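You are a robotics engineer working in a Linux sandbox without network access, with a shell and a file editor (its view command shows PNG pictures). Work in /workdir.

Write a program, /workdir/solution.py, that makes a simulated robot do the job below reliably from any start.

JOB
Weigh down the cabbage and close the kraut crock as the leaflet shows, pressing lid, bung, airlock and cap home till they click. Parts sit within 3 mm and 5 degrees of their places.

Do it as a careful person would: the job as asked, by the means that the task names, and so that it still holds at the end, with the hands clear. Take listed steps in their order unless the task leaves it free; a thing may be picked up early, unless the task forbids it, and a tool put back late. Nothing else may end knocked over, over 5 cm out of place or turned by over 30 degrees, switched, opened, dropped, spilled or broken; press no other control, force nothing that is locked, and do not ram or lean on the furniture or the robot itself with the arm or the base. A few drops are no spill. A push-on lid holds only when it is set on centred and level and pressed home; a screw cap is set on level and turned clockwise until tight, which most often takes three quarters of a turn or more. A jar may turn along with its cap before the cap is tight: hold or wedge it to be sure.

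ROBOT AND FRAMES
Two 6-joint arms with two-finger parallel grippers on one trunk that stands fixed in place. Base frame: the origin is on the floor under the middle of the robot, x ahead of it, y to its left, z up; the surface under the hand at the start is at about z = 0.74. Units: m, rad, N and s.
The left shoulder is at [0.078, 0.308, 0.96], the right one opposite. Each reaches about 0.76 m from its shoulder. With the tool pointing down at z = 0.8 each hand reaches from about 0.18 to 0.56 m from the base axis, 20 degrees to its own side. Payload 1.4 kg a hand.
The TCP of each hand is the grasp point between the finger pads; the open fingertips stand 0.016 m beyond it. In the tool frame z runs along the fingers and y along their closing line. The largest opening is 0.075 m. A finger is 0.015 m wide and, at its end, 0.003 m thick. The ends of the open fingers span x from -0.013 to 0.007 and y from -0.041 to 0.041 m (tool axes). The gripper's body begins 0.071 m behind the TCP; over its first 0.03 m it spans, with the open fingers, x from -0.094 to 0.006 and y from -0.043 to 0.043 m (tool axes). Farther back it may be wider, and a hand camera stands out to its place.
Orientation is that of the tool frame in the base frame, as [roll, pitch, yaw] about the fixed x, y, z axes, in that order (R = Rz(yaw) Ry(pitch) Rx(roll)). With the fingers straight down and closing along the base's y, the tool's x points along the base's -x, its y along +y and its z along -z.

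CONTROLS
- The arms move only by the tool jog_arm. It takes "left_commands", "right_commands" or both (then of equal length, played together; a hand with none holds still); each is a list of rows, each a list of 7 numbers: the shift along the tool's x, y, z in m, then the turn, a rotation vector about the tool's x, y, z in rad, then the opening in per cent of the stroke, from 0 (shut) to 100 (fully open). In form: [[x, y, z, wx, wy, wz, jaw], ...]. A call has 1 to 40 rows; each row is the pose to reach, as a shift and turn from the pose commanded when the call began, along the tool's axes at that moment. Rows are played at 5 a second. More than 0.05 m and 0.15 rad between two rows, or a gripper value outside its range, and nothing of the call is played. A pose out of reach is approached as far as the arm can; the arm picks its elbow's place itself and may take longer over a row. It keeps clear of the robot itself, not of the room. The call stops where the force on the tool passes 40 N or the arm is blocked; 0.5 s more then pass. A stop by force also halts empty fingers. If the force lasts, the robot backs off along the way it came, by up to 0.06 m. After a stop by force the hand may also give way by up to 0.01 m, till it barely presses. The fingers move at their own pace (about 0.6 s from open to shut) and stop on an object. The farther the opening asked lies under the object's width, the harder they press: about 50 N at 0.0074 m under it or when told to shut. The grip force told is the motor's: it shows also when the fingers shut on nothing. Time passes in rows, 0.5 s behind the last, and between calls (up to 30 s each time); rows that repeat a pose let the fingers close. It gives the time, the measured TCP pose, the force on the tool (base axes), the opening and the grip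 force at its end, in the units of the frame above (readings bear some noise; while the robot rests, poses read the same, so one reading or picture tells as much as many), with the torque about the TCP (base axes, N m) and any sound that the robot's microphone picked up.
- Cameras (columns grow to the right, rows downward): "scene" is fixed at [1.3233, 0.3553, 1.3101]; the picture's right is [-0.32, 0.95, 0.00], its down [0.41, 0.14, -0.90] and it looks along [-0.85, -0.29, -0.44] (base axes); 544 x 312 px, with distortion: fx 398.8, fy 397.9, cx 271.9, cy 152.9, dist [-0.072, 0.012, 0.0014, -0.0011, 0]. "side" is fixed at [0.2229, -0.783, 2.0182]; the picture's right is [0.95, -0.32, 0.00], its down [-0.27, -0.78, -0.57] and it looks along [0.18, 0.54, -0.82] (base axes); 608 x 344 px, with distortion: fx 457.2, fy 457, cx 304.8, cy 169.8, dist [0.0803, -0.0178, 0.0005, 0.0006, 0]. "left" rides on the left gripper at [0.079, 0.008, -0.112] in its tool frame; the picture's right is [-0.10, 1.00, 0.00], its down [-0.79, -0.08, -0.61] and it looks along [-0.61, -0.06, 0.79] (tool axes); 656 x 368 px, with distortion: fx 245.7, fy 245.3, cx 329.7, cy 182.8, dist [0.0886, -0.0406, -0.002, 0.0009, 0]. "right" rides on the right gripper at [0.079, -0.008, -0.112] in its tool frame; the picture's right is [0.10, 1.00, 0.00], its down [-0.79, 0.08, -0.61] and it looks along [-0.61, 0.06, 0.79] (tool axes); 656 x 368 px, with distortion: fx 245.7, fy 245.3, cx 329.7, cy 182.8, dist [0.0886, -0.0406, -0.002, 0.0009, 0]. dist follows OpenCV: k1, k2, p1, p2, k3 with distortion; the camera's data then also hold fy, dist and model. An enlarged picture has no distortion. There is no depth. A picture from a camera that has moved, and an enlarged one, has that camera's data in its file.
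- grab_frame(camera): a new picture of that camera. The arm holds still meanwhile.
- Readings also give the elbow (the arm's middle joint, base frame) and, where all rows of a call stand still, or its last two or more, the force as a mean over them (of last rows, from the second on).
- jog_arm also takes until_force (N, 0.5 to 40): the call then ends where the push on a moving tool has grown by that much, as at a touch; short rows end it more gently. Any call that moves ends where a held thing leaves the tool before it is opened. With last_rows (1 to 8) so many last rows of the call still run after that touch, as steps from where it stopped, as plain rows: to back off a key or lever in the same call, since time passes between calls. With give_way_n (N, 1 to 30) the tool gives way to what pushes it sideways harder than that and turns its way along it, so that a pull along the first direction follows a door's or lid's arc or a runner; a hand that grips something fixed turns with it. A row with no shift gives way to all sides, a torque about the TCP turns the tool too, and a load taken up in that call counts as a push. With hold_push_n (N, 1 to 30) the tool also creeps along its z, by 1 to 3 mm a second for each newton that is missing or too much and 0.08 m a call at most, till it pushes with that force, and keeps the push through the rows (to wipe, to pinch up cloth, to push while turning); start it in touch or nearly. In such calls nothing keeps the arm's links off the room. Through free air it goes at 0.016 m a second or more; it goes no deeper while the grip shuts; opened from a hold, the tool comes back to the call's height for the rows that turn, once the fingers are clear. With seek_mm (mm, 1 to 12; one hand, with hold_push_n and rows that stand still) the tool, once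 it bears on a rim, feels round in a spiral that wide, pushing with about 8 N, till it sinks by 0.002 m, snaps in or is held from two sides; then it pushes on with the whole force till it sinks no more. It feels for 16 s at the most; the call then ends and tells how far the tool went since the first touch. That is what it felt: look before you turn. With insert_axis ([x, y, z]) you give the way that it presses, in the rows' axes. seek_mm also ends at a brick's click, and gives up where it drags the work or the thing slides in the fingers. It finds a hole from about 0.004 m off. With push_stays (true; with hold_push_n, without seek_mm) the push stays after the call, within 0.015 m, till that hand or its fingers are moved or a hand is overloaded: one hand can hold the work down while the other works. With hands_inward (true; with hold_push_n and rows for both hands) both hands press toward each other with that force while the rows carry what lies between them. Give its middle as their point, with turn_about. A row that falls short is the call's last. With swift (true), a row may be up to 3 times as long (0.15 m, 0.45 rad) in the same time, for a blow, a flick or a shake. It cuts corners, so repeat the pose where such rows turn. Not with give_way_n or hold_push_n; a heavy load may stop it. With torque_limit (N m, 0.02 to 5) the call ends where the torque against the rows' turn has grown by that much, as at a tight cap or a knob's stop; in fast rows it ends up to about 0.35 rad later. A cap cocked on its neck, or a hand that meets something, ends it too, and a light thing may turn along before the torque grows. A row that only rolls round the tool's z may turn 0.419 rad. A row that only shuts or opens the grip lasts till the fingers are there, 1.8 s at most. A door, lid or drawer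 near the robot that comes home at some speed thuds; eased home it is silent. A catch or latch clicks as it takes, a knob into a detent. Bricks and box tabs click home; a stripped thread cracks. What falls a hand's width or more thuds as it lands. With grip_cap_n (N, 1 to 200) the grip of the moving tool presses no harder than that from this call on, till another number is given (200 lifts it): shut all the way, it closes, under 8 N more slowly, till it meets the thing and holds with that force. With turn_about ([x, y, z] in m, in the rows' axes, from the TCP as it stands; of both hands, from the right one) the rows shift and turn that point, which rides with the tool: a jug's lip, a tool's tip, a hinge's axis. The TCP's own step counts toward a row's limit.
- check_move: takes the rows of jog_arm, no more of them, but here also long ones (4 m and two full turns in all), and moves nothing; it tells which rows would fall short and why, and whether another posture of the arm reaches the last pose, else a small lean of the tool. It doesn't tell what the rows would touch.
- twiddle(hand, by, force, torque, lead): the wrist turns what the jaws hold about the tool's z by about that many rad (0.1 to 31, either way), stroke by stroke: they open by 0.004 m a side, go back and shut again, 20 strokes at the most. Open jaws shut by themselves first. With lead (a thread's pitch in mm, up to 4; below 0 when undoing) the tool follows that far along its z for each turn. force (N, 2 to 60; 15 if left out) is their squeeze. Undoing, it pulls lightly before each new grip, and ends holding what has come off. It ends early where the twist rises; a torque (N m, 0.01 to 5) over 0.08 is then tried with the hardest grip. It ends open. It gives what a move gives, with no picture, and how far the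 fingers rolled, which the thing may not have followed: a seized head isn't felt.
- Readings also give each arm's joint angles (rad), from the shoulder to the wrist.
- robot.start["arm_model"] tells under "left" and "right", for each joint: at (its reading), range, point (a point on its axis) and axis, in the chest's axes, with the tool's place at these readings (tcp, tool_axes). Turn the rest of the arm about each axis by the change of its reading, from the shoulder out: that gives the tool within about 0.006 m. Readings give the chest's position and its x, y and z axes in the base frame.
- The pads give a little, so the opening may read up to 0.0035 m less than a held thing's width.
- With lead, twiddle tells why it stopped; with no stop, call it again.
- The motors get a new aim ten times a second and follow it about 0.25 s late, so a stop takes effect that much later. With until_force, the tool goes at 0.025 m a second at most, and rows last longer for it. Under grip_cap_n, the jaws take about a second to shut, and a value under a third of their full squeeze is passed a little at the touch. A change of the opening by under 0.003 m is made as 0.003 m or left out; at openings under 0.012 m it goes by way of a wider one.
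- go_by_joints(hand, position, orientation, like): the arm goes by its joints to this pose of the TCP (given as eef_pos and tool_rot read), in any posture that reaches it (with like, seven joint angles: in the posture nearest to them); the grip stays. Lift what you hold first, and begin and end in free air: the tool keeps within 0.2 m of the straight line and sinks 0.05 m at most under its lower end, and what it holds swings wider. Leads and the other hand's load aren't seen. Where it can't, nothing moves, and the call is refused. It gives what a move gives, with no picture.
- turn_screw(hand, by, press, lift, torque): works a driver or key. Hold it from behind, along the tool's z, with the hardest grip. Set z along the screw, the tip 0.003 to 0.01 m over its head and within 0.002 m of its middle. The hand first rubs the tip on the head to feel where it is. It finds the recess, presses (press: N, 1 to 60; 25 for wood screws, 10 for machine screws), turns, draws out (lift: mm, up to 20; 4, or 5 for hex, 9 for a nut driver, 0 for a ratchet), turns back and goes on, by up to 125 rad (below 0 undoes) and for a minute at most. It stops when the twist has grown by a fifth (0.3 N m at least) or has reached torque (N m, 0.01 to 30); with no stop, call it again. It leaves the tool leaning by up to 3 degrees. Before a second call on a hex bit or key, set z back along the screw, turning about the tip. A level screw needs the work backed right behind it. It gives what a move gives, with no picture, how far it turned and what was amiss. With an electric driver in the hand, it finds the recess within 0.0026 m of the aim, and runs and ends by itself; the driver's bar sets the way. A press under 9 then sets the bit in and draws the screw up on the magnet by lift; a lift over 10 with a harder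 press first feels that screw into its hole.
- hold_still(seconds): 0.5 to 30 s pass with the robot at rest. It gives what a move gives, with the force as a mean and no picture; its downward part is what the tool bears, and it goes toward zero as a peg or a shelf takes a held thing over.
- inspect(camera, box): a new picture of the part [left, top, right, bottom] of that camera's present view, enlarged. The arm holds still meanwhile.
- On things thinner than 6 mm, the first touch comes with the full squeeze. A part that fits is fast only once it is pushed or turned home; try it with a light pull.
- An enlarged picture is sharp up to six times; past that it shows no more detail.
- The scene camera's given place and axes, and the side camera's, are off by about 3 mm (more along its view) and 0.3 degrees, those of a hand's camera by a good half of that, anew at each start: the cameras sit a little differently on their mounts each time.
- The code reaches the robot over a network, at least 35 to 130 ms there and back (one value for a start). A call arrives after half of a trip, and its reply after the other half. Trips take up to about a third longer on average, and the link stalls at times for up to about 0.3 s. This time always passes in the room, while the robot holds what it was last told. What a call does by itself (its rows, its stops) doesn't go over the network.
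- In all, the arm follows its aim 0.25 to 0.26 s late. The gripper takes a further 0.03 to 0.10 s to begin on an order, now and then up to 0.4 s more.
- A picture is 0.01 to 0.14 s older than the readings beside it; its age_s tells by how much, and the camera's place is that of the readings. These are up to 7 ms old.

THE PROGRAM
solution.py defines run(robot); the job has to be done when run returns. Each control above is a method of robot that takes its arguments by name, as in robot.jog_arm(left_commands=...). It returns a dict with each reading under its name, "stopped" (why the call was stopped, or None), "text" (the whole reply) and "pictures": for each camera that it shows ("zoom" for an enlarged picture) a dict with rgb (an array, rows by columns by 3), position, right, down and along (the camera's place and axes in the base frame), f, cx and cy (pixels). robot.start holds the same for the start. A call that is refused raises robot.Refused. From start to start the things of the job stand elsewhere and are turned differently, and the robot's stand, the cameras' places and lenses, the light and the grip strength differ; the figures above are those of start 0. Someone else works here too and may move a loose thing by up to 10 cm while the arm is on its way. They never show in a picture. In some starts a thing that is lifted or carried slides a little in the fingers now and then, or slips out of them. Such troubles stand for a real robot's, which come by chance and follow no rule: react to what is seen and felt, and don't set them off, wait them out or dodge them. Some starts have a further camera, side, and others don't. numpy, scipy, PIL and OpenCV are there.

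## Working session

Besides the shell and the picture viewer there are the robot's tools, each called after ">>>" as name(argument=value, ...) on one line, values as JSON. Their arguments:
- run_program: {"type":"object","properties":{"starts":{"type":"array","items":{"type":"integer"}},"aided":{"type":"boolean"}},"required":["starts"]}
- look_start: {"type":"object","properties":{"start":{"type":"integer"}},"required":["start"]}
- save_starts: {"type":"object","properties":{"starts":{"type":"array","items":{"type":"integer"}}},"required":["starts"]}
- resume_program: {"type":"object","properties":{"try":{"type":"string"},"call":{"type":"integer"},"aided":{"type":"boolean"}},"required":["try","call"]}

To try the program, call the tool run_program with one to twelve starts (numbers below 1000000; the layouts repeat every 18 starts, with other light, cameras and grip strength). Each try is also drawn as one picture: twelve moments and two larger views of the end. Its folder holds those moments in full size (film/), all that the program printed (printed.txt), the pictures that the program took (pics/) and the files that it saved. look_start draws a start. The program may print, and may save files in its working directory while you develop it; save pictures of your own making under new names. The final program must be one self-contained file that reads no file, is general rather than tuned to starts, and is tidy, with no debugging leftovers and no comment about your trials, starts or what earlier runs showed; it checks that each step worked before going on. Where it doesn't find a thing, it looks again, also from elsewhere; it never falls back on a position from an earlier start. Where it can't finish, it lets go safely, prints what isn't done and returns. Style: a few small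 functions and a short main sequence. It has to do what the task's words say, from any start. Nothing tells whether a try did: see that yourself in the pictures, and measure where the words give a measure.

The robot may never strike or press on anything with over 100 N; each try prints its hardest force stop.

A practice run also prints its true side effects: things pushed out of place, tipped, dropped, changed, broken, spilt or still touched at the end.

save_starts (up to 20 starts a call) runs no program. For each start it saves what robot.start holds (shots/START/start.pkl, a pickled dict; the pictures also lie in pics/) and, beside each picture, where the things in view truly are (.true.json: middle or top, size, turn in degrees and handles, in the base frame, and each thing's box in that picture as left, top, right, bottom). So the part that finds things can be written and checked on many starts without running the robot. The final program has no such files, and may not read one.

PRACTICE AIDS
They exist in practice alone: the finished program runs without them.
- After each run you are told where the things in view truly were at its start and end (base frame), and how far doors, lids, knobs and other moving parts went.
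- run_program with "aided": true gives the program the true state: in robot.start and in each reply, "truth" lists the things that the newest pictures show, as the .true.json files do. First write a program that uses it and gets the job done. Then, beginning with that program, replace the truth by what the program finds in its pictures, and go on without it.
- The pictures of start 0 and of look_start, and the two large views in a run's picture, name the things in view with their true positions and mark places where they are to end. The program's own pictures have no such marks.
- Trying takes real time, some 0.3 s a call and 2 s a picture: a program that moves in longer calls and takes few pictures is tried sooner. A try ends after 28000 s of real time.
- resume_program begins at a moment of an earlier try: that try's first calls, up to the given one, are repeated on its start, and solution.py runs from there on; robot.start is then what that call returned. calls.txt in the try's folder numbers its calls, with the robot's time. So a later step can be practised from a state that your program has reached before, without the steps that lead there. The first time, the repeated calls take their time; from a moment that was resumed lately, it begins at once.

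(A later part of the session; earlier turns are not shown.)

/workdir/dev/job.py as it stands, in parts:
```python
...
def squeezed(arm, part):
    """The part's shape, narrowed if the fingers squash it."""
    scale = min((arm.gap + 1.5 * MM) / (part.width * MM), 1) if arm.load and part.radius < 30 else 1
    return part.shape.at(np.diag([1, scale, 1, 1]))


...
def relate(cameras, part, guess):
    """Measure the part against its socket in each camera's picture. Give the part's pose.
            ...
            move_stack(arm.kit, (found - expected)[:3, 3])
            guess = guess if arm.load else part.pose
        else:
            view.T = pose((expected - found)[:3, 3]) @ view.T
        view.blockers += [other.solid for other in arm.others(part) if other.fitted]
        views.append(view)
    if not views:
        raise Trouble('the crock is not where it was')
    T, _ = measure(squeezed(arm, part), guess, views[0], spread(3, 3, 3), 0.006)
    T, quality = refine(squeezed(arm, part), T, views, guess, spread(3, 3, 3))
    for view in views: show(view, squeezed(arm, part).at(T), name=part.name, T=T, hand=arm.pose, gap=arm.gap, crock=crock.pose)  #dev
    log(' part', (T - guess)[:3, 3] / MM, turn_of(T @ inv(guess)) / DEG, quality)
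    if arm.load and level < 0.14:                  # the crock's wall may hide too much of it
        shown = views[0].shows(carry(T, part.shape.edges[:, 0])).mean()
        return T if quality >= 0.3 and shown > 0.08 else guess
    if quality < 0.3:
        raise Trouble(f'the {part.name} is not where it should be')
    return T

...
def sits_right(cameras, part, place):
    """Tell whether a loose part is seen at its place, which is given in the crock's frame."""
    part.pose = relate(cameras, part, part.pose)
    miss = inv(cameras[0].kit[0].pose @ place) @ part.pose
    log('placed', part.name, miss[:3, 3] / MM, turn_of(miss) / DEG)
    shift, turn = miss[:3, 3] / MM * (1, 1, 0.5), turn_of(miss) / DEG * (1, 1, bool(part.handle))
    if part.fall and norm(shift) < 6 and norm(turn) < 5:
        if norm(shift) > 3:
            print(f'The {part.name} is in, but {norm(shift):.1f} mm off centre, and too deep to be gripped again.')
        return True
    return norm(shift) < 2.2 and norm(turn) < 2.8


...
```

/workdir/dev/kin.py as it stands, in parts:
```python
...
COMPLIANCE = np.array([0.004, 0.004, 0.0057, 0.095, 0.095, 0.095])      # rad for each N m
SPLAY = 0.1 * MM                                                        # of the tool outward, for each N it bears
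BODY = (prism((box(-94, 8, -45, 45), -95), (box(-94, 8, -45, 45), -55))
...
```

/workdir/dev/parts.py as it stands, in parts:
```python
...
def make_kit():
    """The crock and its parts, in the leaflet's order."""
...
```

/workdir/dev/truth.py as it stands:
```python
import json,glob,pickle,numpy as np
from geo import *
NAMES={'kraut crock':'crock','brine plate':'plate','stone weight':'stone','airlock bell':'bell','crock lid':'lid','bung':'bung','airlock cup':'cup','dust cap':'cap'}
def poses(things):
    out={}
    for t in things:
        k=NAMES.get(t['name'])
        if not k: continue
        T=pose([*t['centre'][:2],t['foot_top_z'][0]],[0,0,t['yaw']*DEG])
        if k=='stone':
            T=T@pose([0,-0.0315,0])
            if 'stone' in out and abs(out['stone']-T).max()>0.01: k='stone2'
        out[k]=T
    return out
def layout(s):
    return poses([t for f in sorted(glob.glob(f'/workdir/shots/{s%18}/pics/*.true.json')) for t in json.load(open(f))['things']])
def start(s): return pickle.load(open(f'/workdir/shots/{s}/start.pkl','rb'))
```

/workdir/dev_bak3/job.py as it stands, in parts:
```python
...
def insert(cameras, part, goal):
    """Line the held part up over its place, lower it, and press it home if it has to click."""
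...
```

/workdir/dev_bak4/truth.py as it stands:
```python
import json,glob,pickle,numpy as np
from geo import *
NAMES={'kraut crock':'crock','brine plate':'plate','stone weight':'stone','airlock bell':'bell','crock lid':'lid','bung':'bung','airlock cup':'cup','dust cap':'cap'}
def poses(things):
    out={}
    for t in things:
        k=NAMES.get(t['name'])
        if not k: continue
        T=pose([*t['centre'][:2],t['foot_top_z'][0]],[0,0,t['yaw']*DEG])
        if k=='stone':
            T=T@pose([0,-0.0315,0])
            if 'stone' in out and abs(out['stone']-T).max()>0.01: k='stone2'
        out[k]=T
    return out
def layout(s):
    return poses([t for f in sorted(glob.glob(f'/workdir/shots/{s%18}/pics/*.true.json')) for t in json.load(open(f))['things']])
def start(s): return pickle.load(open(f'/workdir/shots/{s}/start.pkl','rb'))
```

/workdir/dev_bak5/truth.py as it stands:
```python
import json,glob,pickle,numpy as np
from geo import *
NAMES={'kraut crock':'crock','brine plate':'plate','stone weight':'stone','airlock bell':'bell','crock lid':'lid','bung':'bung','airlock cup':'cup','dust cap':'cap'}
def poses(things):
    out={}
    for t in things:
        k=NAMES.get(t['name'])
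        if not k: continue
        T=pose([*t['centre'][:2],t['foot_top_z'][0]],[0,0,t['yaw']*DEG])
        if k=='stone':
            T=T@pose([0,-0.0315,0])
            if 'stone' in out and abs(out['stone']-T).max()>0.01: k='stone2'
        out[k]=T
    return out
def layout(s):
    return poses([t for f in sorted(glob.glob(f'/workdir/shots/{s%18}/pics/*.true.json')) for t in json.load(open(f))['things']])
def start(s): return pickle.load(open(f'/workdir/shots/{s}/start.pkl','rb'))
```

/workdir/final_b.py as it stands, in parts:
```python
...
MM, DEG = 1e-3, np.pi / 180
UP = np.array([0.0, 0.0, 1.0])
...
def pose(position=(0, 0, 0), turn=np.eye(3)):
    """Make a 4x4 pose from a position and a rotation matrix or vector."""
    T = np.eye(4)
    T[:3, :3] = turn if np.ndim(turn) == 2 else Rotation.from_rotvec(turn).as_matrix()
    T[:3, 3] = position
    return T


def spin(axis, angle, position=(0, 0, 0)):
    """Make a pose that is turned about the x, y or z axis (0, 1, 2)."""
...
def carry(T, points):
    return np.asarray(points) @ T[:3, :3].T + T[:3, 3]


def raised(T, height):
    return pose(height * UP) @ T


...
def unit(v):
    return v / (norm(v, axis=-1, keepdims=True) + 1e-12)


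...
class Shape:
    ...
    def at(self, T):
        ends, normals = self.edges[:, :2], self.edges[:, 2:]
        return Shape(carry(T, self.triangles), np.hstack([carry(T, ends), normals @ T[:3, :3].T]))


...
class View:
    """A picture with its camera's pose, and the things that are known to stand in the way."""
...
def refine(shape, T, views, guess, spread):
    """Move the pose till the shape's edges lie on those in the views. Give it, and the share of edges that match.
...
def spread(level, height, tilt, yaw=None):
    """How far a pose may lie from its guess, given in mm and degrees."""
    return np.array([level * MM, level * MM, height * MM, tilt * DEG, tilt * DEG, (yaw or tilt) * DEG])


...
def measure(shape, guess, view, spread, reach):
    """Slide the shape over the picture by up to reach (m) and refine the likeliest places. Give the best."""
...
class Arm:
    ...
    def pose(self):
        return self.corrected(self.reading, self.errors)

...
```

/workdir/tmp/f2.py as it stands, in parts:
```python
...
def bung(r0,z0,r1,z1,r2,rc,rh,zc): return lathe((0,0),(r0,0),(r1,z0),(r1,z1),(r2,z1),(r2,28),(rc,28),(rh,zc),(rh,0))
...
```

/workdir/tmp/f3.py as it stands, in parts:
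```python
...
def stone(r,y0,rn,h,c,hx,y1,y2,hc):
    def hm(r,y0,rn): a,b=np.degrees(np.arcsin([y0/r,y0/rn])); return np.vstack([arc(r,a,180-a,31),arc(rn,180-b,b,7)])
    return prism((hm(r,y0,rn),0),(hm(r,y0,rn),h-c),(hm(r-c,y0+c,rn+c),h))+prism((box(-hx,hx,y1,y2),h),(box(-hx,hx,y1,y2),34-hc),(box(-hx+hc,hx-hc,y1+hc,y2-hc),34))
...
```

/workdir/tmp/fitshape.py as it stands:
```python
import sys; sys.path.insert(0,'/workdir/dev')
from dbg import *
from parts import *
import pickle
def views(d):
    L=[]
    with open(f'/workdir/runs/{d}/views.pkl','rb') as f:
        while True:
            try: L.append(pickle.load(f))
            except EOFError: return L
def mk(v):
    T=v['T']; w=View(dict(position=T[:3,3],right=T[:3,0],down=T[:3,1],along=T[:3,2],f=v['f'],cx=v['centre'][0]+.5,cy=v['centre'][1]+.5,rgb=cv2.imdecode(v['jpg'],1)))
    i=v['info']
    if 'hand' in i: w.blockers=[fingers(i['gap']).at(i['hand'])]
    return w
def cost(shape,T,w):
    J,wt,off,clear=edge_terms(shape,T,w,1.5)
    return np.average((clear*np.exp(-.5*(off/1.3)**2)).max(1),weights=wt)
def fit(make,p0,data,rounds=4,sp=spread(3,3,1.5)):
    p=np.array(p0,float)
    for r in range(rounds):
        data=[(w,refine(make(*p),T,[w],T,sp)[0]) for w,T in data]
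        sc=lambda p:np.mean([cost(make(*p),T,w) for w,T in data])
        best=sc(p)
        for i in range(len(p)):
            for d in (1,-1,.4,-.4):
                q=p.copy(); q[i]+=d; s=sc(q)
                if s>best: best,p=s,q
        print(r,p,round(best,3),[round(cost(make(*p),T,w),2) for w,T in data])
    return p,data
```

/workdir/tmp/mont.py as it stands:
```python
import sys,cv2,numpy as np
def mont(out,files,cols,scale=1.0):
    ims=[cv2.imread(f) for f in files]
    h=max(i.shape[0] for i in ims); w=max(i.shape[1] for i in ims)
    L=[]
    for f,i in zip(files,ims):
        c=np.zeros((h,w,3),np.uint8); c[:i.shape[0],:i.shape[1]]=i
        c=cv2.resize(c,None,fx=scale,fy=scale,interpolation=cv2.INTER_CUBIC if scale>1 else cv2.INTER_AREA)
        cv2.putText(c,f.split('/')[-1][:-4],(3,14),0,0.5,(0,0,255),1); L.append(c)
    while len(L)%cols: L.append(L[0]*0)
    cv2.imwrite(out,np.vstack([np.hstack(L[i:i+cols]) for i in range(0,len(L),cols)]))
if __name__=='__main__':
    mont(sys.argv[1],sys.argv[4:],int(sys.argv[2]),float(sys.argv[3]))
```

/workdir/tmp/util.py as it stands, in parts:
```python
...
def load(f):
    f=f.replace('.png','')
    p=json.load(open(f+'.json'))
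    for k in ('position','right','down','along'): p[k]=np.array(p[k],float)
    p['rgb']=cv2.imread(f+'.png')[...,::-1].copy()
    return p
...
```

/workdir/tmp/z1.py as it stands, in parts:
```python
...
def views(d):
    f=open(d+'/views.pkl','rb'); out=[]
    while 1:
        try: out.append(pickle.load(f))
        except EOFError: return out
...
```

```bash
cd /workdir && cat > tmp/l7.py <<'E'
# measure plate and stones in a final run's look from above
import sys,glob,json,numpy as np,cv2
sys.path.insert(0,'/workdir/dev'); sys.path.insert(0,'/workdir/tmp')
from parts import *
import truth,util
np.set_printoptions(precision=1,suppress=True,linewidth=200,sign=' ',floatmode='fixed')
kit=make_kit(); crock,plate,stone=[k.shape for k in kit[:3]]
def one(d):
    s=int(d.split('start')[1]); C=truth.layout(s)['crock']; top=carry(C,.13*UP); F=[]
    for f in sorted(glob.glob(d+'/pics/*_zoom.json')):
        p=json.load(open(f)); e=np.array(p['position'])-top
        if norm(e)<.3 and e[2]>.16 and e[2]/norm(e)>.8: F.append(f[:-5])
    view=View(util.load(F[-1]))
    T,q=max((measure(crock,view.T@spin(2,r*DEG)@inv(view.T)@C,view,spread(30,30,4),.04) for r in(0,-4,4)),key=lambda x:x[1])
    for _ in range(2): T,q=refine(crock,T,[view],T,spread(10,10,3))
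    view.T=C@inv(T)@view.T
    view.blockers=[crock.at(C)]; out=f'{s} {F[-1][-8:-5]} q{q:.2f}'; S=[]
    for k in(0,np.pi):
        G=raised(C,.109)@spin(2,k); T,q=measure(stone,G,view,spread(3,.3,.3,3),.005); S.append(stone.at(T))
        out+=f' | stone {(inv(G)@T)[:2,3]/MM} q{q:.2f}'
    view.blockers+=S
    T,q=measure(plate,raised(C,.105),view,spread(3,.3,.3),.005)
    return out+f' | plate {(T-C)[:2,3]/MM} q{q:.2f}'
if __name__=='__main__':
    from multiprocessing import Pool
    with Pool(2) as p:
        for o in p.map(one,sorted(sum([glob.glob('/workdir/runs/'+a+'*') for a in sys.argv[1:]],[]))): print(o)
E
OMP_NUM_THREADS=1 python3 tmp/l7.py 037
```

```text
multiprocessing.pool.RemoteTraceback: 
"""
Traceback (most recent call last):
  File "/workdir/tmp/l7.py", line 13, in one
    view=View(util.load(F[-1]))
                        ~^^^^
IndexError: list index out of range
"""

The above exception was the direct cause of the following exception:

Traceback (most recent call last):
  File "/workdir/tmp/l7.py", line 27, in <module>
    for o in p.map(one,sorted(sum([glob.glob('/workdir/runs/'+a+'*') for a in sys.argv[1:]],[]))): print(o)
             ~~~~~^^^^^^^^^^^^^^^^^^^^^^^^^^^^^^^^^^^^^^^^^^^^^^^^^^^^^^^^^^^^^^^^^^^^^^^^^^^^^^^
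IndexError: list index out of range
```

```bash
cd /workdir && for d in runs/037*; do echo -n "$(ls $d/pics/*_zoom.png 2>/dev/null | wc -l)/$(grep -c inspect $d/calls.txt) "; done; echo; ls runs/037_start20019/pics | tail -8; sed -i 's/    view=View(util.load(F\[-1\]))/    if not F: return f"{s} none"\n    view=View(util.load(F[-1]))/' tmp/l7.py; OMP_NUM_THREADS=1 python3 tmp/l7.py 037
```

```text
116/116 117/117 101/101 108/108 114/114 137/137 121/121 105/105 112/112 121/121 107/107 111/111 
385_zoom.json
385_zoom.png
386_zoom.json
386_zoom.png
389_zoom.json
389_zoom.png
390_zoom.json
390_zoom.png
20005 396 q0.43 | stone [-2.1 -2.2] q0.15 | stone [-0.4 -1.9] q0.17 | plate [ 0.0  0.0] q0.00
20016 none
20019 none
20020 none
20021 none
20022 none
20026 none
20028 none
20030 none
20031 none
20032 none
20033 none
```

```bash
cd /workdir && python3 - <<'E'
import glob,json,numpy as np
np.set_printoptions(precision=2,suppress=True)
top=np.array([.54,.022,.87])
for f in sorted(glob.glob('runs/037_start20019/pics/*_zoom.json'))[20:62]:
    p=json.load(open(f)); e=np.array(p['position'])-top; print(f[-13:-10],round(np.linalg.norm(e),2),round(np.degrees(np.arcsin(e[2]/np.linalg.norm(e)))),end=' | ')
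E
```

```text
054 0.26 3 | 057 0.26 -8 | 065 0.26 -5 | 068 0.17 33 | 070 0.16 32 | 080 0.15 22 | 085 0.15 20 | 087 0.15 20 | 094 0.14 13 | 098 0.14 12 | 103 0.26 45 | 106 0.4 1 | 108 0.38 -6 | 115 0.38 -2 | 117 0.18 36 | 122 0.18 36 | 132 0.16 26 | 134 0.16 25 | 141 0.15 19 | 144 0.15 18 | 148 0.26 46 | 151 0.28 23 | 153 0.26 9 | 160 0.26 14 | 179 0.36 4 | 181 0.31 -6 | 187 0.31 -1 | 190 0.18 39 | 192 0.18 38 | 194 0.18 37 | 203 0.17 30 | 208 0.16 28 | 214 0.16 23 | 218 0.15 21 | 223 0.29 46 | 224 0.29 46 | 226 0.25 3 | 228 0.26 -8 | 235 0.26 -4 | 238 0.17 34 | 239 0.29 31 | 242 0.17 34 | 
```

```bash
cd /workdir && python3 - <<'E'
s=open('tmp/l7.py').read()
s=s.replace("if norm(e)<.3 and e[2]>.16 and e[2]/norm(e)>.8: F.append(f[:-5])","if .2<norm(e)<.33 and e[2]/norm(e)>.66 and len(F)<99 and int(f[-13:-10])<last: F.append(f[:-5])")
s=s.replace("F=[]\n","F=[]\n    J=sorted(glob.glob(d+'/pics/*_zoom.json')); last=999\n    for a,b in zip(J,J[1:]):\n        if int(a[-13:-10])>100 and norm(np.subtract(*[json.load(open(x))['position'] for x in(a,b)]))>.15 and int(b[-13:-10])-int(a[-13:-10])==1: last=int(a[-13:-10]); break\n")
open('tmp/l7.py','w').write(s)
E
OMP_NUM_THREADS=1 python3 tmp/l7.py 037
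```

```text
20005 220 q0.79 | stone [-1.2 -0.2] q0.68 | stone [ 0.9 -0.3] q0.76 | plate [ 0.7 -0.3] q0.59
20016 195 q0.75 | stone [ 0.6 -0.6] q0.52 | stone [ 0.2  1.2] q0.87 | plate [-0.1 -0.7] q0.85
20019 224 q0.80 | stone [-0.6  0.2] q0.63 | stone [ 1.2  0.6] q0.65 | plate [ 2.1 -1.3] q0.80
20020 203 q0.77 | stone [-0.7  0.8] q0.85 | stone [ 1.2  0.3] q0.50 | plate [-0.5 -1.2] q0.86
20021 235 q0.73 | stone [ 1.6  0.9] q0.80 | stone [-2.1 -0.2] q0.60 | plate [-1.2 -0.2] q0.80
20022 219 q0.79 | stone [ 1.4 -7.6] q0.25 | stone [ 0.2 -0.0] q0.80 | plate [ 0.0 -0.5] q0.75
20026 208 q0.79 | stone [-0.8  0.6] q0.89 | stone [-0.4 -0.8] q0.56 | plate [ 0.1 -0.6] q0.89
20028 218 q0.78 | stone [ 0.5 -0.5] q0.54 | stone [ 0.7  1.4] q0.87 | plate [ 0.4 -0.1] q0.83
20030 107 q0.84 | stone [-5.6  7.0] q0.19 | stone [-1.0 -8.6] q0.17 | plate [-0.7  0.6] q0.82
20031 181 q0.73 | stone [-1.4  0.4] q0.83 | stone [-0.5 -0.6] q0.55 | plate [ 0.6 -0.4] q0.82
20032 207 q0.74 | stone [ 0.8  0.1] q0.51 | stone [-1.6 -0.3] q0.83 | plate [-0.4 -0.4] q0.88
20033 249 q0.73 | stone [ 0.3  0.7] q0.82 | stone [-0.1 -1.3] q0.54 | plate [-0.2  2.0] q0.83
```

```bash
cd /workdir && python3 - <<'E'
import glob,json,numpy as np
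for s,top in ((20022,[.555,.009,.96]),(20030,[.608,.06,.96])):
  print(s)
  for f in sorted(glob.glob(f'runs/037_start{s}/pics/*_zoom.json'))[-32:]:
    p=json.load(open(f)); e=np.array(p['position'])-top; print(f[-13:-10],round(np.linalg.norm(e),2),round(e[2]*1000),'R' if e[1]<0 else 'L',end=' | ')
E
```

```text
20022
390 0.39 -95 R | 397 0.39 -103 R | 401 0.15 56 R | 402 0.27 100 L | 404 0.15 53 R | 405 0.27 100 L | 423 0.45 -92 R | 425 0.44 -142 R | 432 0.43 -113 R | 435 0.17 100 R | 436 0.29 159 L | 443 0.17 96 R | 444 0.29 159 L | 454 0.15 64 R | 455 0.29 159 L | 457 0.15 63 R | 458 0.29 159 L | 460 0.15 63 R | 461 0.29 159 L | 463 0.15 62 R | 464 0.29 159 L | 467 0.22 104 R | 468 0.29 159 L | 472 0.46 -109 R | 474 0.46 -159 R | 481 0.45 -132 R | 484 0.16 83 R | 485 0.29 157 L | 490 0.16 80 R | 491 0.29 157 L | 494 0.16 79 R | 495 0.29 157 L | 20030
299 0.4 -122 R | 306 0.4 -132 R | 309 0.14 27 R | 310 0.27 103 L | 313 0.14 25 R | 314 0.27 103 L | 331 0.42 10 R | 333 0.41 -58 R | 342 0.41 -35 R | 359 0.39 -118 L | 361 0.34 -151 L | 366 0.34 -127 L | 369 0.17 88 L | 370 0.29 112 R | 374 0.16 84 L | 375 0.29 112 R | 384 0.15 53 L | 385 0.29 112 R | 389 0.15 49 L | 390 0.29 112 R | 393 0.21 90 L | 394 0.29 112 R | 398 0.44 -50 R | 400 0.44 -112 R | 407 0.44 -89 R | 424 0.38 -115 L | 426 0.34 -160 L | 432 0.33 -133 L | 435 0.16 82 L | 436 0.29 111 R | 441 0.16 79 L | 442 0.29 111 R | 
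```

```bash
cd /workdir/runs/037_start20022/pics && python3 /workdir/tmp/mont.py /workdir/tmp/m1.png 2 1.0 454_zoom.png 455_zoom.png 463_zoom.png 464_zoom.png 467_zoom.png 468_zoom.png
```

```text
(no output)
```

View /workdir/tmp/m1.png

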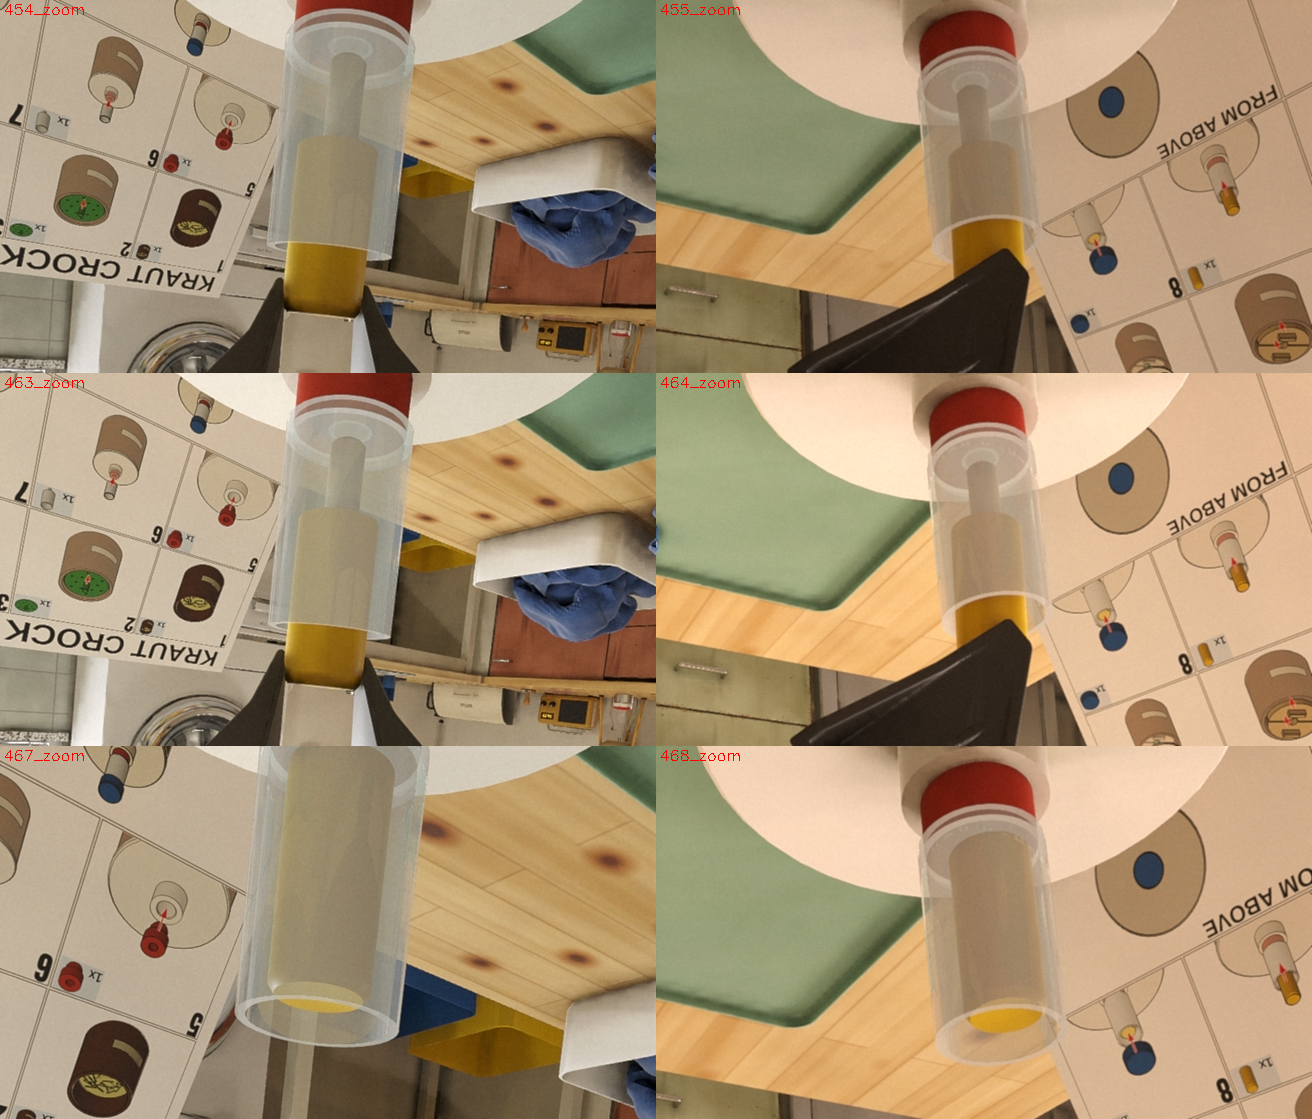

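```bash
cd /workdir && cat > tmp/l8.py <<'E'
# measure cup and bell against the lid in a final run's pictures after the bell was let go
import sys,glob,json,numpy as np,cv2
sys.path.insert(0,'/workdir/dev'); sys.path.insert(0,'/workdir/tmp')
from parts import *
import truth,util
np.set_printoptions(precision=1,suppress=True,linewidth=200,sign=' ',floatmode='fixed')
kit=make_kit(); lid,bung,cup,bell=[k.shape for k in kit[4:8]]
def one(d):
    s=int(d.split('start')[1]); C=truth.layout(s)['crock']; top=carry(C,.22*UP)
    J=sorted(glob.glob(d+'/pics/*_zoom.json')); P=[np.array(json.load(open(x))['position']) for x in J]
    k=max(i for i in range(len(J)-1) if .195<norm(P[i]-top)<.25 and norm(P[i]-P[i+1])>.15 and int(J[i+1][-13:-10])-int(J[i][-13:-10])==1)
    L=raised(C,.187); S=[lid.at(pose(-.036*UP)),bung.at(pose(-.014*UP)),cup.at(pose(-.008*UP)),bell.at(pose(.017*UP))]
    A=[];B=[];out=f'{s} {J[k][-13:-10]}'
    for f in J[k:k+2]:
        view=View(util.load(f[:-5])); whole=S[0]+S[1]+kit[7].socket.at(pose(-.187*UP))
        T,q=max((measure(whole,view.T@spin(2,r*DEG)@inv(view.T)@L,view,spread(20,20,4),.03) for r in(0,-3,3)),key=lambda x:x[1])
        for _ in range(2): T,q=refine(whole,T,[view],T,spread(10,10,3))
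        view.blockers=[S[1].at(T)]; Tl,ql=measure(S[0],T,view,spread(3,1,1),.003)
        view.blockers=[S[0].at(T),S[1].at(T),S[3].at(T)]; Tc,qc=measure(S[2],T,view,spread(1.5,.5,2),.003)
        view.blockers=[]; Tb,qb=measure(S[3],Tc,view,spread(2,.5,1),.004)
        r=unit(np.cross((L-view.T)[:3,3],UP)); g=lambda T,U,z:(carry(T,z*MM*UP)-carry(U,z*MM*UP))@r/MM
        A.append(r[:2]); B.append([g(Tc,Tl,70),g(Tb,Tc,40),g(Tb,Tl,40)]); out+=f' q {ql:.2f} {qc:.2f} {qb:.2f}'
    X=np.linalg.solve(A,B).T
    return out+f' cuptop {X[0]} bell-cup {X[1]} bell-lid {X[2]}'
if __name__=='__main__':
    from multiprocessing import Pool
    with Pool(2) as p:
        for o in p.map(one,sorted(sum([glob.glob('/workdir/runs/'+a+'*') for a in sys.argv[1:]],[]))): print(o)
E
OMP_NUM_THREADS=1 python3 tmp/l8.py 037 032_start1008 032_start3010
```

```text
1008 373 q 0.67 0.53 0.62 q 0.73 0.66 0.66 cuptop [ 3.3  2.5] bell-cup [ 1.4  0.8] bell-lid [ 3.4  2.4]
3010 354 q 0.00 0.51 0.64 q 0.72 0.58 0.68 cuptop [ 1.1  0.8] bell-cup [ 1.7  0.1] bell-lid [ 2.4  0.6]
20005 376 q 0.72 0.70 0.73 q 0.87 0.68 0.64 cuptop [-0.1  0.1] bell-cup [ 0.1 -0.4] bell-lid [ 0.0 -0.4]
20016 354 q 0.65 0.56 0.68 q 0.74 0.66 0.75 cuptop [-0.1  0.1] bell-cup [ 0.2  0.2] bell-lid [ 0.2  0.4]
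20019 362 q 0.00 0.54 0.67 q 0.75 0.60 0.60 cuptop [ 0.2  0.1] bell-cup [ 0.3  0.0] bell-lid [ 0.4  0.1]
20020 363 q 0.70 0.61 0.74 q 0.79 0.67 0.67 cuptop [ 0.0  0.6] bell-cup [ 0.7 -0.9] bell-lid [ 0.6 -0.3]
20021 387 q 0.67 0.58 0.66 q 0.78 0.65 0.66 cuptop [-0.2 -0.1] bell-cup [-0.0 -1.4] bell-lid [-0.3 -1.3]
20022 467 q 0.00 0.65 0.70 q 0.77 0.59 0.67 cuptop [ 1.7  1.1] bell-cup [ 1.7  0.9] bell-lid [ 2.7  1.6]
20026 385 q 0.00 0.51 0.66 q 0.79 0.69 0.72 cuptop [ 0.4  0.4] bell-cup [ 0.1  0.7] bell-lid [ 0.4  0.9]
20028 351 q 0.70 0.41 0.71 q 0.81 0.65 0.66 cuptop [-0.1  0.1] bell-cup [ 1.7 -0.2] bell-lid [ 1.7 -0.1]
20030 393 q 0.00 0.49 0.65 q 0.81 0.62 0.58 cuptop [ 0.3 -0.2] bell-cup [ 0.8  1.0] bell-lid [ 0.8  0.8]
20031 385 q 0.00 0.59 0.71 q 0.76 0.67 0.66 cuptop [ 0.1  0.1] bell-cup [-0.1  0.5] bell-lid [-0.1  0.5]
20032 361 q 0.00 0.60 0.54 q 0.76 0.66 0.61 cuptop [ 1.3  1.0] bell-cup [-0.3 -0.6] bell-lid [ 0.5  0.1]
20033 396 q 0.66 0.53 0.70 q 0.76 0.60 0.63 cuptop [ 0.3  0.2] bell-cup [ 1.2  0.5] bell-lid [ 1.3  0.7]
```

```bash
cd /workdir && cp -r dev dev_bak6 && python3 - <<'E'
def sub(f,a,b):
    s=open(f).read(); assert s.count(a)==1,(f,a,s.count(a)); open(f,'w').write(s.replace(a,b))
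sub('dev/kin.py',"SPLAY = 0.1 * MM  ","SPLAY = 0.17 * MM ")
sub('dev/job.py',"""    T, _ = measure(squeezed(arm, part), guess, views[0], spread(3, 3, 3), 0.006)
    T, quality = refine(squeezed(arm, part), T, views, guess, spread(3, 3, 3))
""","""    doubt = spread(3, 3 if arm.load else 0.2, 3)   # a part that lies has a known height
    T, _ = measure(squeezed(arm, part), guess, views[0], doubt, 0.006)
    T, quality = refine(squeezed(arm, part), T, views, guess, doubt)
""")
sub('dev/job.py',"""    part.pose = relate(cameras, part, part.pose)
    miss = inv(cameras[0].kit[0].pose @ place) @ part.pose
""","""    crock = cameras[0].kit[0]
    part.pose = crock.pose @ place
    part.pose = relate(cameras, part, part.pose)
    miss = inv(crock.pose @ place) @ part.pose
""")
sub('dev/job.py',"return norm(shift) < 2.2 and","return norm(shift) < 1.8 + 0.15 * part.tries and")
E
python3 build.py dev && sed -i 's/1.8 + 0.15 \* part.tries/min(0.9 * part.tries - 0.3, 2.4)/' solution.py && grep -n "part.tries" solution.py
```

```text
1178 lines
1044:    return norm(shift) < min(0.9 * part.tries - 0.3, 2.4) and norm(turn) < 2.8
1107:        part.tries += 1
1108:        if part.tries > 8:
```

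>>> run_program(starts=[20022,20032,20019,20033,20030,20016,20005,73])

```text
start 20022: the program ran to its end; ended at 415 s after 200 calls; force stops 0; side effects: none; picture: runs/038_start20022/film.png
truly, at the start (base frame, m): kraut crock middle [0.555, 0.009, 0.82], turned -99.0 degrees; brine plate middle [0.625, 0.265, 0.762], turned -90.0 degrees; stone weight middle [0.47, 0.351, 0.761], turned 0.0 degrees; stone weight middle [0.47, 0.241, 0.761], turned 0.0 degrees; airlock bell middle [0.49, -0.35, 0.767], turned -90.0 degrees; crock lid middle [0.62, -0.275, 0.762], turned -90.0 degrees; bung middle [0.49, -0.21, 0.758], turned -90.0 degrees; airlock cup middle [0.48, -0.28, 0.783], turned -90.0 degrees; dust cap middle [0.535, -0.405, 0.752], turned -90.0 degrees; crock weights tray middle [0.555, 0.305, 0.747], turned -90.0 degrees
truly, at the end (base frame, m): kraut crock middle [0.555, 0.009, 0.82], turned -99.0 degrees; brine plate middle [0.554, 0.008, 0.863], turned -117.0 degrees; stone weight middle [0.47, 0.351, 0.761], turned 0.0 degrees; stone weight middle [0.47, 0.241, 0.761], turned 0.0 degrees; airlock bell middle [0.49, -0.35, 0.767], turned -90.0 degrees; crock lid middle [0.62, -0.275, 0.762], turned -90.0 degrees; bung middle [0.49, -0.21, 0.758], turned -90.0 degrees; airlock cup middle [0.48, -0.28, 0.783], turned -90.0 degrees; dust cap middle [0.535, -0.405, 0.752], turned -90.0 degrees; airlock parts tray middle [0.555, -0.305, 0.751], turned -90.0 degrees; crock weights tray middle [0.555, 0.305, 0.747], turned -90.0 degrees; folded blue t-shirt middle [0.549, 0.726, 0.789], turned 90.0 degrees
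Looking again, as the plate is not where it should be.
Looking again, as the plate is not where it should be.
Looking again, as the plate is not where it should be.
Looking again, as the plate is not where it should be.
Looking again, as the plate is not where it should be.
Looking again, as the plate is not where it should be.
Looking again, as the plate is not where it should be.
Stopped, as the plate would not go to its place. Not fitted: plate, stone, stone, lid, bung, cup, bell, cap

start 20032: the program ran to its end; ended at 713 s after 498 calls; force stops 0; side effects: none; picture: runs/038_start20032/film.png
truly, at the start (base frame, m): kraut crock middle [0.56, 0.047, 0.82], turned -103.0 degrees; brine plate middle [0.675, 0.265, 0.762], turned -90.0 degrees; stone weight middle [0.52, 0.351, 0.761], turned 0.0 degrees; stone weight middle [0.52, 0.241, 0.761], turned 0.0 degrees; airlock bell middle [0.535, -0.34, 0.767], turned -87.0 degrees; crock lid middle [0.662, -0.24, 0.762], turned 103.0 degrees; bung middle [0.529, -0.201, 0.758], turned -87.0 degrees; airlock cup middle [0.522, -0.271, 0.783], turned -87.0 degrees; dust cap middle [0.583, -0.393, 0.752], turned -87.0 degrees; crock weights tray middle [0.605, 0.305, 0.747], turned -90.0 degrees
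truly, at the end (base frame, m): kraut crock middle [0.56, 0.047, 0.82], turned -103.0 degrees; brine plate middle [0.56, 0.046, 0.863], turned -115.0 degrees; stone weight middle [0.591, 0.041, 0.866], turned -101.0 degrees; stone weight middle [0.531, 0.053, 0.866], turned 77.0 degrees; airlock bell middle [0.559, 0.047, 0.968], turned -48.0 degrees; crock lid middle [0.56, 0.047, 0.909], turned 152.0 degrees; bung middle [0.56, 0.047, 0.927], turned -67.0 degrees; airlock cup middle [0.56, 0.047, 0.958], turned -56.0 degrees; dust cap middle [0.56, 0.047, 0.994], turned -43.0 degrees; airlock parts tray middle [0.598, -0.293, 0.751], turned -87.0 degrees
Looking again, as the plate is not where it should be.
Looking again, as the left arm stopped in row 5 (left hand): the held thing left the tool; the commanded pose is now the measured one.
The crock is weighed down and closed.

start 20019: the program ran to its end; ended at 709 s after 484 calls; force stops 0; side effects: none; picture: runs/038_start20019/film.png
truly, at the start (base frame, m): kraut crock middle [0.54, 0.022, 0.82], turned 37.0 degrees; brine plate middle [0.675, 0.265, 0.762], turned -90.0 degrees; stone weight middle [0.52, 0.351, 0.761], turned 0.0 degrees; stone weight middle [0.52, 0.241, 0.761], turned 0.0 degrees; airlock bell middle [0.54, -0.35, 0.767], turned -90.0 degrees; crock lid middle [0.669, -0.255, 0.762], turned 81.0 degrees; bung middle [0.54, -0.21, 0.758], turned -90.0 degrees; airlock cup middle [0.53, -0.28, 0.783], turned -90.0 degrees; dust cap middle [0.585, -0.405, 0.752], turned -90.0 degrees; crock weights tray middle [0.605, 0.305, 0.747], turned -90.0 degrees
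truly, at the end (base frame, m): kraut crock middle [0.54, 0.022, 0.82], turned 37.0 degrees; brine plate middle [0.54, 0.02, 0.863], turned -116.0 degrees; stone weight middle [0.523, 0.048, 0.866], turned 36.0 degrees; stone weight middle [0.558, -0.003, 0.866], turned -144.0 degrees; airlock bell middle [0.541, 0.022, 0.968], turned -49.0 degrees; crock lid middle [0.54, 0.022, 0.909], turned 130.0 degrees; bung middle [0.541, 0.022, 0.927], turned -68.0 degrees; airlock cup middle [0.541, 0.022, 0.958], turned -58.0 degrees; dust cap middle [0.541, 0.022, 0.994], turned -47.0 degrees
The crock is weighed down and closed.

start 20033: the program ran to its end; ended at 890 s after 656 calls; force stops 0; side effects: none; picture: runs/038_start20033/film.png
truly, at the start (base frame, m): kraut crock middle [0.554, -0.057, 0.82], turned 103.0 degrees; brine plate middle [0.629, 0.173, 0.762], turned -89.0 degrees; stone weight middle [0.474, 0.257, 0.761], turned 1.0 degrees; stone weight middle [0.475, 0.147, 0.761], turned 1.0 degrees; airlock bell middle [0.536, -0.387, 0.767], turned 144.0 degrees; crock lid middle [0.639, -0.311, 0.762], turned -88.0 degrees; bung middle [0.506, -0.251, 0.758], turned -88.0 degrees; airlock cup middle [0.499, -0.321, 0.783], turned -88.0 degrees; dust cap middle [0.559, -0.444, 0.752], turned -88.0 degrees; airlock parts tray middle [0.575, -0.343, 0.751], turned -88.0 degrees; crock weights tray middle [0.559, 0.212, 0.747], turned -89.0 degrees
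truly, at the end (base frame, m): kraut crock middle [0.554, -0.057, 0.82], turned 103.0 degrees; brine plate middle [0.553, -0.056, 0.863], turned -114.0 degrees; stone weight middle [0.523, -0.053, 0.866], turned 83.0 degrees; stone weight middle [0.583, -0.06, 0.866], turned -97.0 degrees; airlock bell middle [0.554, -0.057, 0.968], turned 179.0 degrees; crock lid middle [0.554, -0.057, 0.909], turned -41.0 degrees; bung middle [0.554, -0.057, 0.927], turned -68.0 degrees; airlock cup middle [0.554, -0.057, 0.958], turned -58.0 degrees; dust cap middle [0.554, -0.057, 0.994], turned -45.0 degrees; folded blue t-shirt middle [0.599, 0.676, 0.789], turned 90.0 degrees
Looking again, as the right arm stopped in row 4 (right hand): the held thing left the tool; the commanded pose is now the measured one.
The crock is weighed down and closed.

start 20030: the program ran to its end; ended at 856 s after 622 calls; force stops 0; side effects: none; picture: runs/038_start20030/film.png
truly, at the start (base frame, m): kraut crock middle [0.608, 0.06, 0.82], turned 44.0 degrees; brine plate middle [0.675, 0.315, 0.762], turned -90.0 degrees; stone weight middle [0.52, 0.401, 0.761], turned 0.0 degrees; stone weight middle [0.52, 0.291, 0.761], turned 0.0 degrees; airlock bell middle [0.54, -0.3, 0.767], turned -90.0 degrees; crock lid middle [0.67, -0.225, 0.762], turned -90.0 degrees; bung middle [0.54, -0.16, 0.758], turned -90.0 degrees; airlock cup middle [0.53, -0.23, 0.783], turned -90.0 degrees; dust cap middle [0.585, -0.355, 0.752], turned -90.0 degrees; crock weights tray middle [0.605, 0.355, 0.747], turned -90.0 degrees
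truly, at the end (base frame, m): kraut crock middle [0.608, 0.06, 0.82], turned 44.0 degrees; brine plate middle [0.606, 0.06, 0.863], turned -116.0 degrees; stone weight middle [0.63, 0.039, 0.866], turned -134.0 degrees; stone weight middle [0.584, 0.084, 0.866], turned 46.0 degrees; airlock bell middle [0.61, 0.06, 0.968], turned -29.0 degrees; crock lid middle [0.608, 0.06, 0.909], turned -13.0 degrees; bung middle [0.608, 0.06, 0.927], turned -70.0 degrees; airlock cup middle [0.608, 0.06, 0.958], turned -65.0 degrees; dust cap middle [0.608, 0.06, 0.994], turned -27.0 degrees
Looking again, as the stone is not where it should be.
The crock is weighed down and closed.

start 20016: the program ran to its end; ended at 792 s after 570 calls; force stops 0; side effects: none; picture: runs/038_start20016/film.png
truly, at the start (base frame, m): kraut crock middle [0.554, 0.012, 0.82], turned -135.0 degrees; brine plate middle [0.625, 0.265, 0.762], turned -90.0 degrees; stone weight middle [0.47, 0.351, 0.761], turned 0.0 degrees; stone weight middle [0.47, 0.241, 0.761], turned 0.0 degrees; airlock bell middle [0.491, -0.308, 0.767], turned -176.0 degrees; crock lid middle [0.598, -0.253, 0.762], turned -86.0 degrees; bung middle [0.464, -0.197, 0.758], turned -86.0 degrees; airlock cup middle [0.459, -0.267, 0.783], turned -86.0 degrees; dust cap middle [0.521, -0.388, 0.752], turned -86.0 degrees; crock weights tray middle [0.555, 0.305, 0.747], turned -90.0 degrees
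truly, at the end (base frame, m): kraut crock middle [0.554, 0.012, 0.82], turned -135.0 degrees; brine plate middle [0.553, 0.011, 0.863], turned -118.0 degrees; stone weight middle [0.576, -0.01, 0.866], turned -135.0 degrees; stone weight middle [0.531, 0.034, 0.866], turned 47.0 degrees; airlock bell middle [0.555, 0.013, 0.968], turned -143.0 degrees; crock lid middle [0.554, 0.012, 0.909], turned -39.0 degrees; bung middle [0.554, 0.012, 0.927], turned -69.0 degrees; airlock cup middle [0.554, 0.012, 0.958], turned -58.0 degrees; dust cap middle [0.554, 0.012, 0.994], turned -44.0 degrees; airlock parts tray middle [0.535, -0.287, 0.751], turned -86.0 degrees; crock weights tray middle [0.555, 0.305, 0.747], turned -90.0 degrees; folded blue t-shirt middle [0.549, 0.726, 0.789], turned 90.0 degrees
Looking again, as the plate is not where it should be.
The crock is weighed down and closed.

start 20005: the program ran to its end; ended at 576 s after 372 calls; force stops 0; side effects: none; picture: runs/038_start20005/film.png
truly, at the start (base frame, m): kraut crock middle [0.336, 0.447, 0.82], turned 0.0 degrees; brine plate middle [0.219, 0.665, 0.762], turned -45.0 degrees; stone weight middle [0.049, 0.616, 0.761], turned 45.0 degrees; stone weight middle [0.127, 0.538, 0.761], turned 45.0 degrees; airlock bell middle [0.559, 0.134, 0.767], turned -45.0 degrees; crock lid middle [0.598, 0.279, 0.762], turned -45.0 degrees; bung middle [0.46, 0.233, 0.758], turned -45.0 degrees; airlock cup middle [0.502, 0.177, 0.783], turned -45.0 degrees; dust cap middle [0.629, 0.127, 0.752], turned -45.0 degrees; crock weights tray middle [0.141, 0.643, 0.747], turned -45.0 degrees
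truly, at the end (base frame, m): kraut crock middle [0.336, 0.447, 0.82], turned 0.0 degrees; brine plate middle [0.336, 0.447, 0.863], turned -88.0 degrees; stone weight middle [0.336, 0.478, 0.866], turned 1.0 degrees; stone weight middle [0.337, 0.417, 0.866], turned -180.0 degrees; airlock bell middle [0.337, 0.448, 0.968], turned 0.0 degrees; crock lid middle [0.336, 0.447, 0.909], turned -16.0 degrees; bung middle [0.336, 0.447, 0.927], turned -9.0 degrees; airlock cup middle [0.336, 0.447, 0.958], turned -1.0 degrees; dust cap middle [0.336, 0.447, 0.994], turned 1.0 degrees; crock weights tray middle [0.141, 0.643, 0.747], turned -45.0 degrees
The crock is weighed down and closed.

start 73: the program ran to its end; ended at 691 s after 502 calls; force stops 0; side effects: none; picture: runs/038_start73/film.png
truly, at the start (base frame, m): kraut crock middle [0.521, -0.032, 0.82], turned -1.0 degrees; brine plate middle [0.632, 0.206, 0.762], turned -88.0 degrees; stone weight middle [0.474, 0.287, 0.761], turned 2.0 degrees; stone weight middle [0.477, 0.177, 0.761], turned 2.0 degrees; airlock bell middle [0.544, -0.333, 0.767], turned -122.0 degrees; crock lid middle [0.67, -0.275, 0.762], turned -90.0 degrees; bung middle [0.54, -0.21, 0.758], turned -90.0 degrees; airlock cup middle [0.53, -0.28, 0.783], turned -90.0 degrees; dust cap middle [0.585, -0.405, 0.752], turned -90.0 degrees; crock weights tray middle [0.56, 0.244, 0.747], turned -88.0 degrees
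truly, at the end (base frame, m): kraut crock middle [0.521, -0.032, 0.82], turned -1.0 degrees; brine plate middle [0.52, -0.033, 0.863], turned -116.0 degrees; stone weight middle [0.522, -0.001, 0.866], turned -1.0 degrees; stone weight middle [0.52, -0.063, 0.866], turned 178.0 degrees; airlock bell middle [0.523, -0.032, 0.968], turned -88.0 degrees; crock lid middle [0.521, -0.032, 0.909], turned -43.0 degrees; bung middle [0.521, -0.032, 0.927], turned -72.0 degrees; airlock cup middle [0.521, -0.032, 0.958], turned -63.0 degrees; dust cap middle [0.522, -0.031, 0.994], turned -50.0 degrees; crock weights tray middle [0.56, 0.244, 0.747], turned -88.0 degrees
The crock is weighed down and closed.
```

```bash
cd /workdir && grep -v -E "settle|lower|socket|  part|checkpoint" runs/038_start20022/log.txt | cut -c1-130 | sed -n '8,45p'; echo; grep -h -E "label|errors|crock " runs/038_start20033/log.txt | cut -c1-150; grep -H label runs/03[168]*/log.txt | sed 's/runs.//; s/.log.txt//' | awk '{printf "%s %s %s; ", substr($1,1,index($1,":")-1),$3,$4}'; head -c 900 tmp/z6.py; ls runs/038_start20022/v0[89]* runs/038_start20022/v10*
```

```text
[35] label 260 33.1
[37] survey plate 0.73 [623.6 257.  742.6] stone 0.73 [471.4 203.7 740.2] stone 0.70 [474.1 315.3 738.9]
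[39] survey plate 0.73 [623.6 257.  742.6] stone 0.73 [471.4 203.7 740.2] stone 0.70 [474.1 315.3 738.9] lid 0.66 [ 615.2 -286.4  
[39] plan plate left 45.0 0.016 5.5 [555.4   0.2 845. ]
[42] sight plate [3.5 0.2 0.2] [0.4 0.1 0. ] 0.851 0.358
[44] sight plate [0.3 1.  0.2] [ 0.3  0.1 -0.9] 0.825 0.399
[49] grip plate 15.0 [ 0.4  0.4 -0.9]
[51] sight plate [-0.1  0.   0.5] [ 0.2  0.  -0.1] 0.832 0.525
[53]  miss [ 0.2 -1.9  4.7] [-0.2  0.4  0.2]
[55]  miss [ 0.4 -0.8 -0.8] [ 0.1  0.1 -0.2]
[64]  miss [0.7 1.3 5. ] [-0.3 -0.4 -0.1]
[68]  miss [-1.3  0.7 -1.4] [-0.1 -0.2 -0.1]
[71]  miss [0.  0.8 0.4] [-0.4  0.6 -0.1]
[77]  miss [0.1 0.9 5.6] [ 0.  -0.3  0.1]
[79]  miss [ 0.7  1.1 -1.1] [0.1 0.1 0.2]
[82]  miss [-0.3  0.1 -1.4] [-0.1  0.  -0.2]
[85] placed plate [-0.5 -1.6 -0. ] [0.  0.  0.1]
[85] plan plate right 45.0 0.016 5.6 [556.1   0.  847.2]
[88] sight plate [-1.6 -1.6 -0.8] [-0.  0.  0.] 0.927 0.069
[90] sight plate [ 0.6 -0.1  0.3] [ 0. -0. -0.] 0.950 1.0
[90] TROUBLE the plate is not where it should be
[97] spot [555.8  -0.5 739.3] 0.715 0.855 0.103
[98] crock shift [-0.3 -0.6 -2.2]
[100] survey stone 0.70 [470.9 204.1 741. ] stone 0.62 [470.6 313.7 744. ]
[102] survey stone 0.70 [470.9 204.1 741. ] stone 0.62 [470.6 313.7 744. ] lid 0.67 [ 613.7 -285.2  741.9] bung 0.78 [ 482.1 -220.
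[102] plan plate right 45.0 0.016 5.6 [556.1   0.  847.2]
[105] sight plate [ 0.9 -0.1 -0.4] [0.  0.1 0.2] 0.913 0.053
[107] sight plate [0. 0. 0.] [0. 0. 0.] 0.000 1.0
[107] TROUBLE the plate is not where it should be
[114] spot [555.3   0.1 739. ] 0.732 0.855 0.121
[115] crock shift [-0.8  0.1 -2.2]
[117] survey stone 0.71 [470.5 202.8 740.8] stone 0.65 [470.1 312.1 744.5]
[119] survey stone 0.71 [470.5 202.8 740.8] stone 0.65 [470.1 312.1 744.5] lid 0.69 [ 612.9 -286.2  742.4] bung 0.79 [ 481.4 -221.
[119] plan plate right 45.0 0.016 5.6 [556.1   0.  847.2]
[122] sight plate [ 0.4  0.8 -0.2] [-0.  0.  0.] 0.916 0.048
[124] sight plate [-1.2  1.5  0.7] [ 0. -0. -0.] 0.904 1.0
[124] TROUBLE the plate is not where it should be
[131] spot [555.4  -0.2 739.4] 0.725 0.850 0.111

[19] errors [-0.1  0.6 -0.  -4.1 -0.6 -1.4] [-18.7   0.9   4.2] 7 0.961
[34] errors [ 0.1  0.4 -0.3 -5.5  0.7 -3.5] [-23.4   2.    2.8] 7 0.871
[35] label 443 -0.002
[195] crock shift [ 2.4  0.5 -2.8]
031_start80 252 32.8; 031_start81 222 33.1; 031_start82 416 21.3; 031_start83 322 33.2; 031_start84 247 33.0; 031_start85 196 33.0; 031_start87 417 12.7; 031_start89 103 3.9; 031_start92 447 2.9; 031_start93 396 30.1; 031_start95 180 32.7; 031_start96 261 33.0; 036_start1008 224 32.4; 036_start3010 410 20.4; 036_start4003 361 33.0; 036_start70 257 32.9; 036_start73 359 33.0; 036_start87 416 12.8; 036_start89 102 3.6; 036_start97 361 33.2; 038_start20005 361 33.2; 038_start20016 226 33.0; 038_start20019 396 24.3; 038_start20022 260 33.1; 038_start20030 404 19.6; 038_start20032 257 32.9; 038_start20033 443 -0.002; 038_start73 359 33.0; import sys; sys.path.insert(0,'/workdir/tmp')
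from fitshape import *
import glob,truth,re,json,builtins,time
from find import *
from kin import *
from multiprocessing import Pool
builtins.log=lambda *a:None
def one(d):
    s=int(d.split('start')[1]); L=truth.layout(s); kit=make_kit(); out=[]
    calls=[int(m) for m in re.findall(r'\[(\d+)\] survey',open(d+'/log.txt').read())]
    cp=pickle.load(open(f'{d}/cp_{calls[0]}.pkl','rb')); crock=cp['kit'][0][0][:3,3]
    for c in calls[:1]+(calls[1:2] if s in(63,75) else []):
      for k,side in ((c-2,0),(c,1)):
        ins=[int(l.split()[0]) for l in open(d+'/calls.txt') if 'inspect' in l]; zs=sorted(glob.glob(f'{d}/pics/*_zoom.json')); f=[zs[ins.index(k)]] if k in ins and len(zs)>ins.index(k) else []
        if not f: continue
        j=json.load(open(f[0])); j['rgb']=cv2.imread(f[0].replace('.json','.png'))[...,::-1]
        w=View(j); A=cp['runs/038_start20022/v082_034.jpg
runs/038_start20022/v082_035.jpg
runs/038_start20022/v085_036.jpg
runs/038_start20022/v085_037.jpg
runs/038_start20022/v088_038.jpg
runs/038_start20022/v090_039.jpg
runs/038_start20022/v100_040.jpg
runs/038_start20022/v102_041.jpg
runs/038_start20022/v105_042.jpg
runs/038_start20022/v107_043.jpg
```

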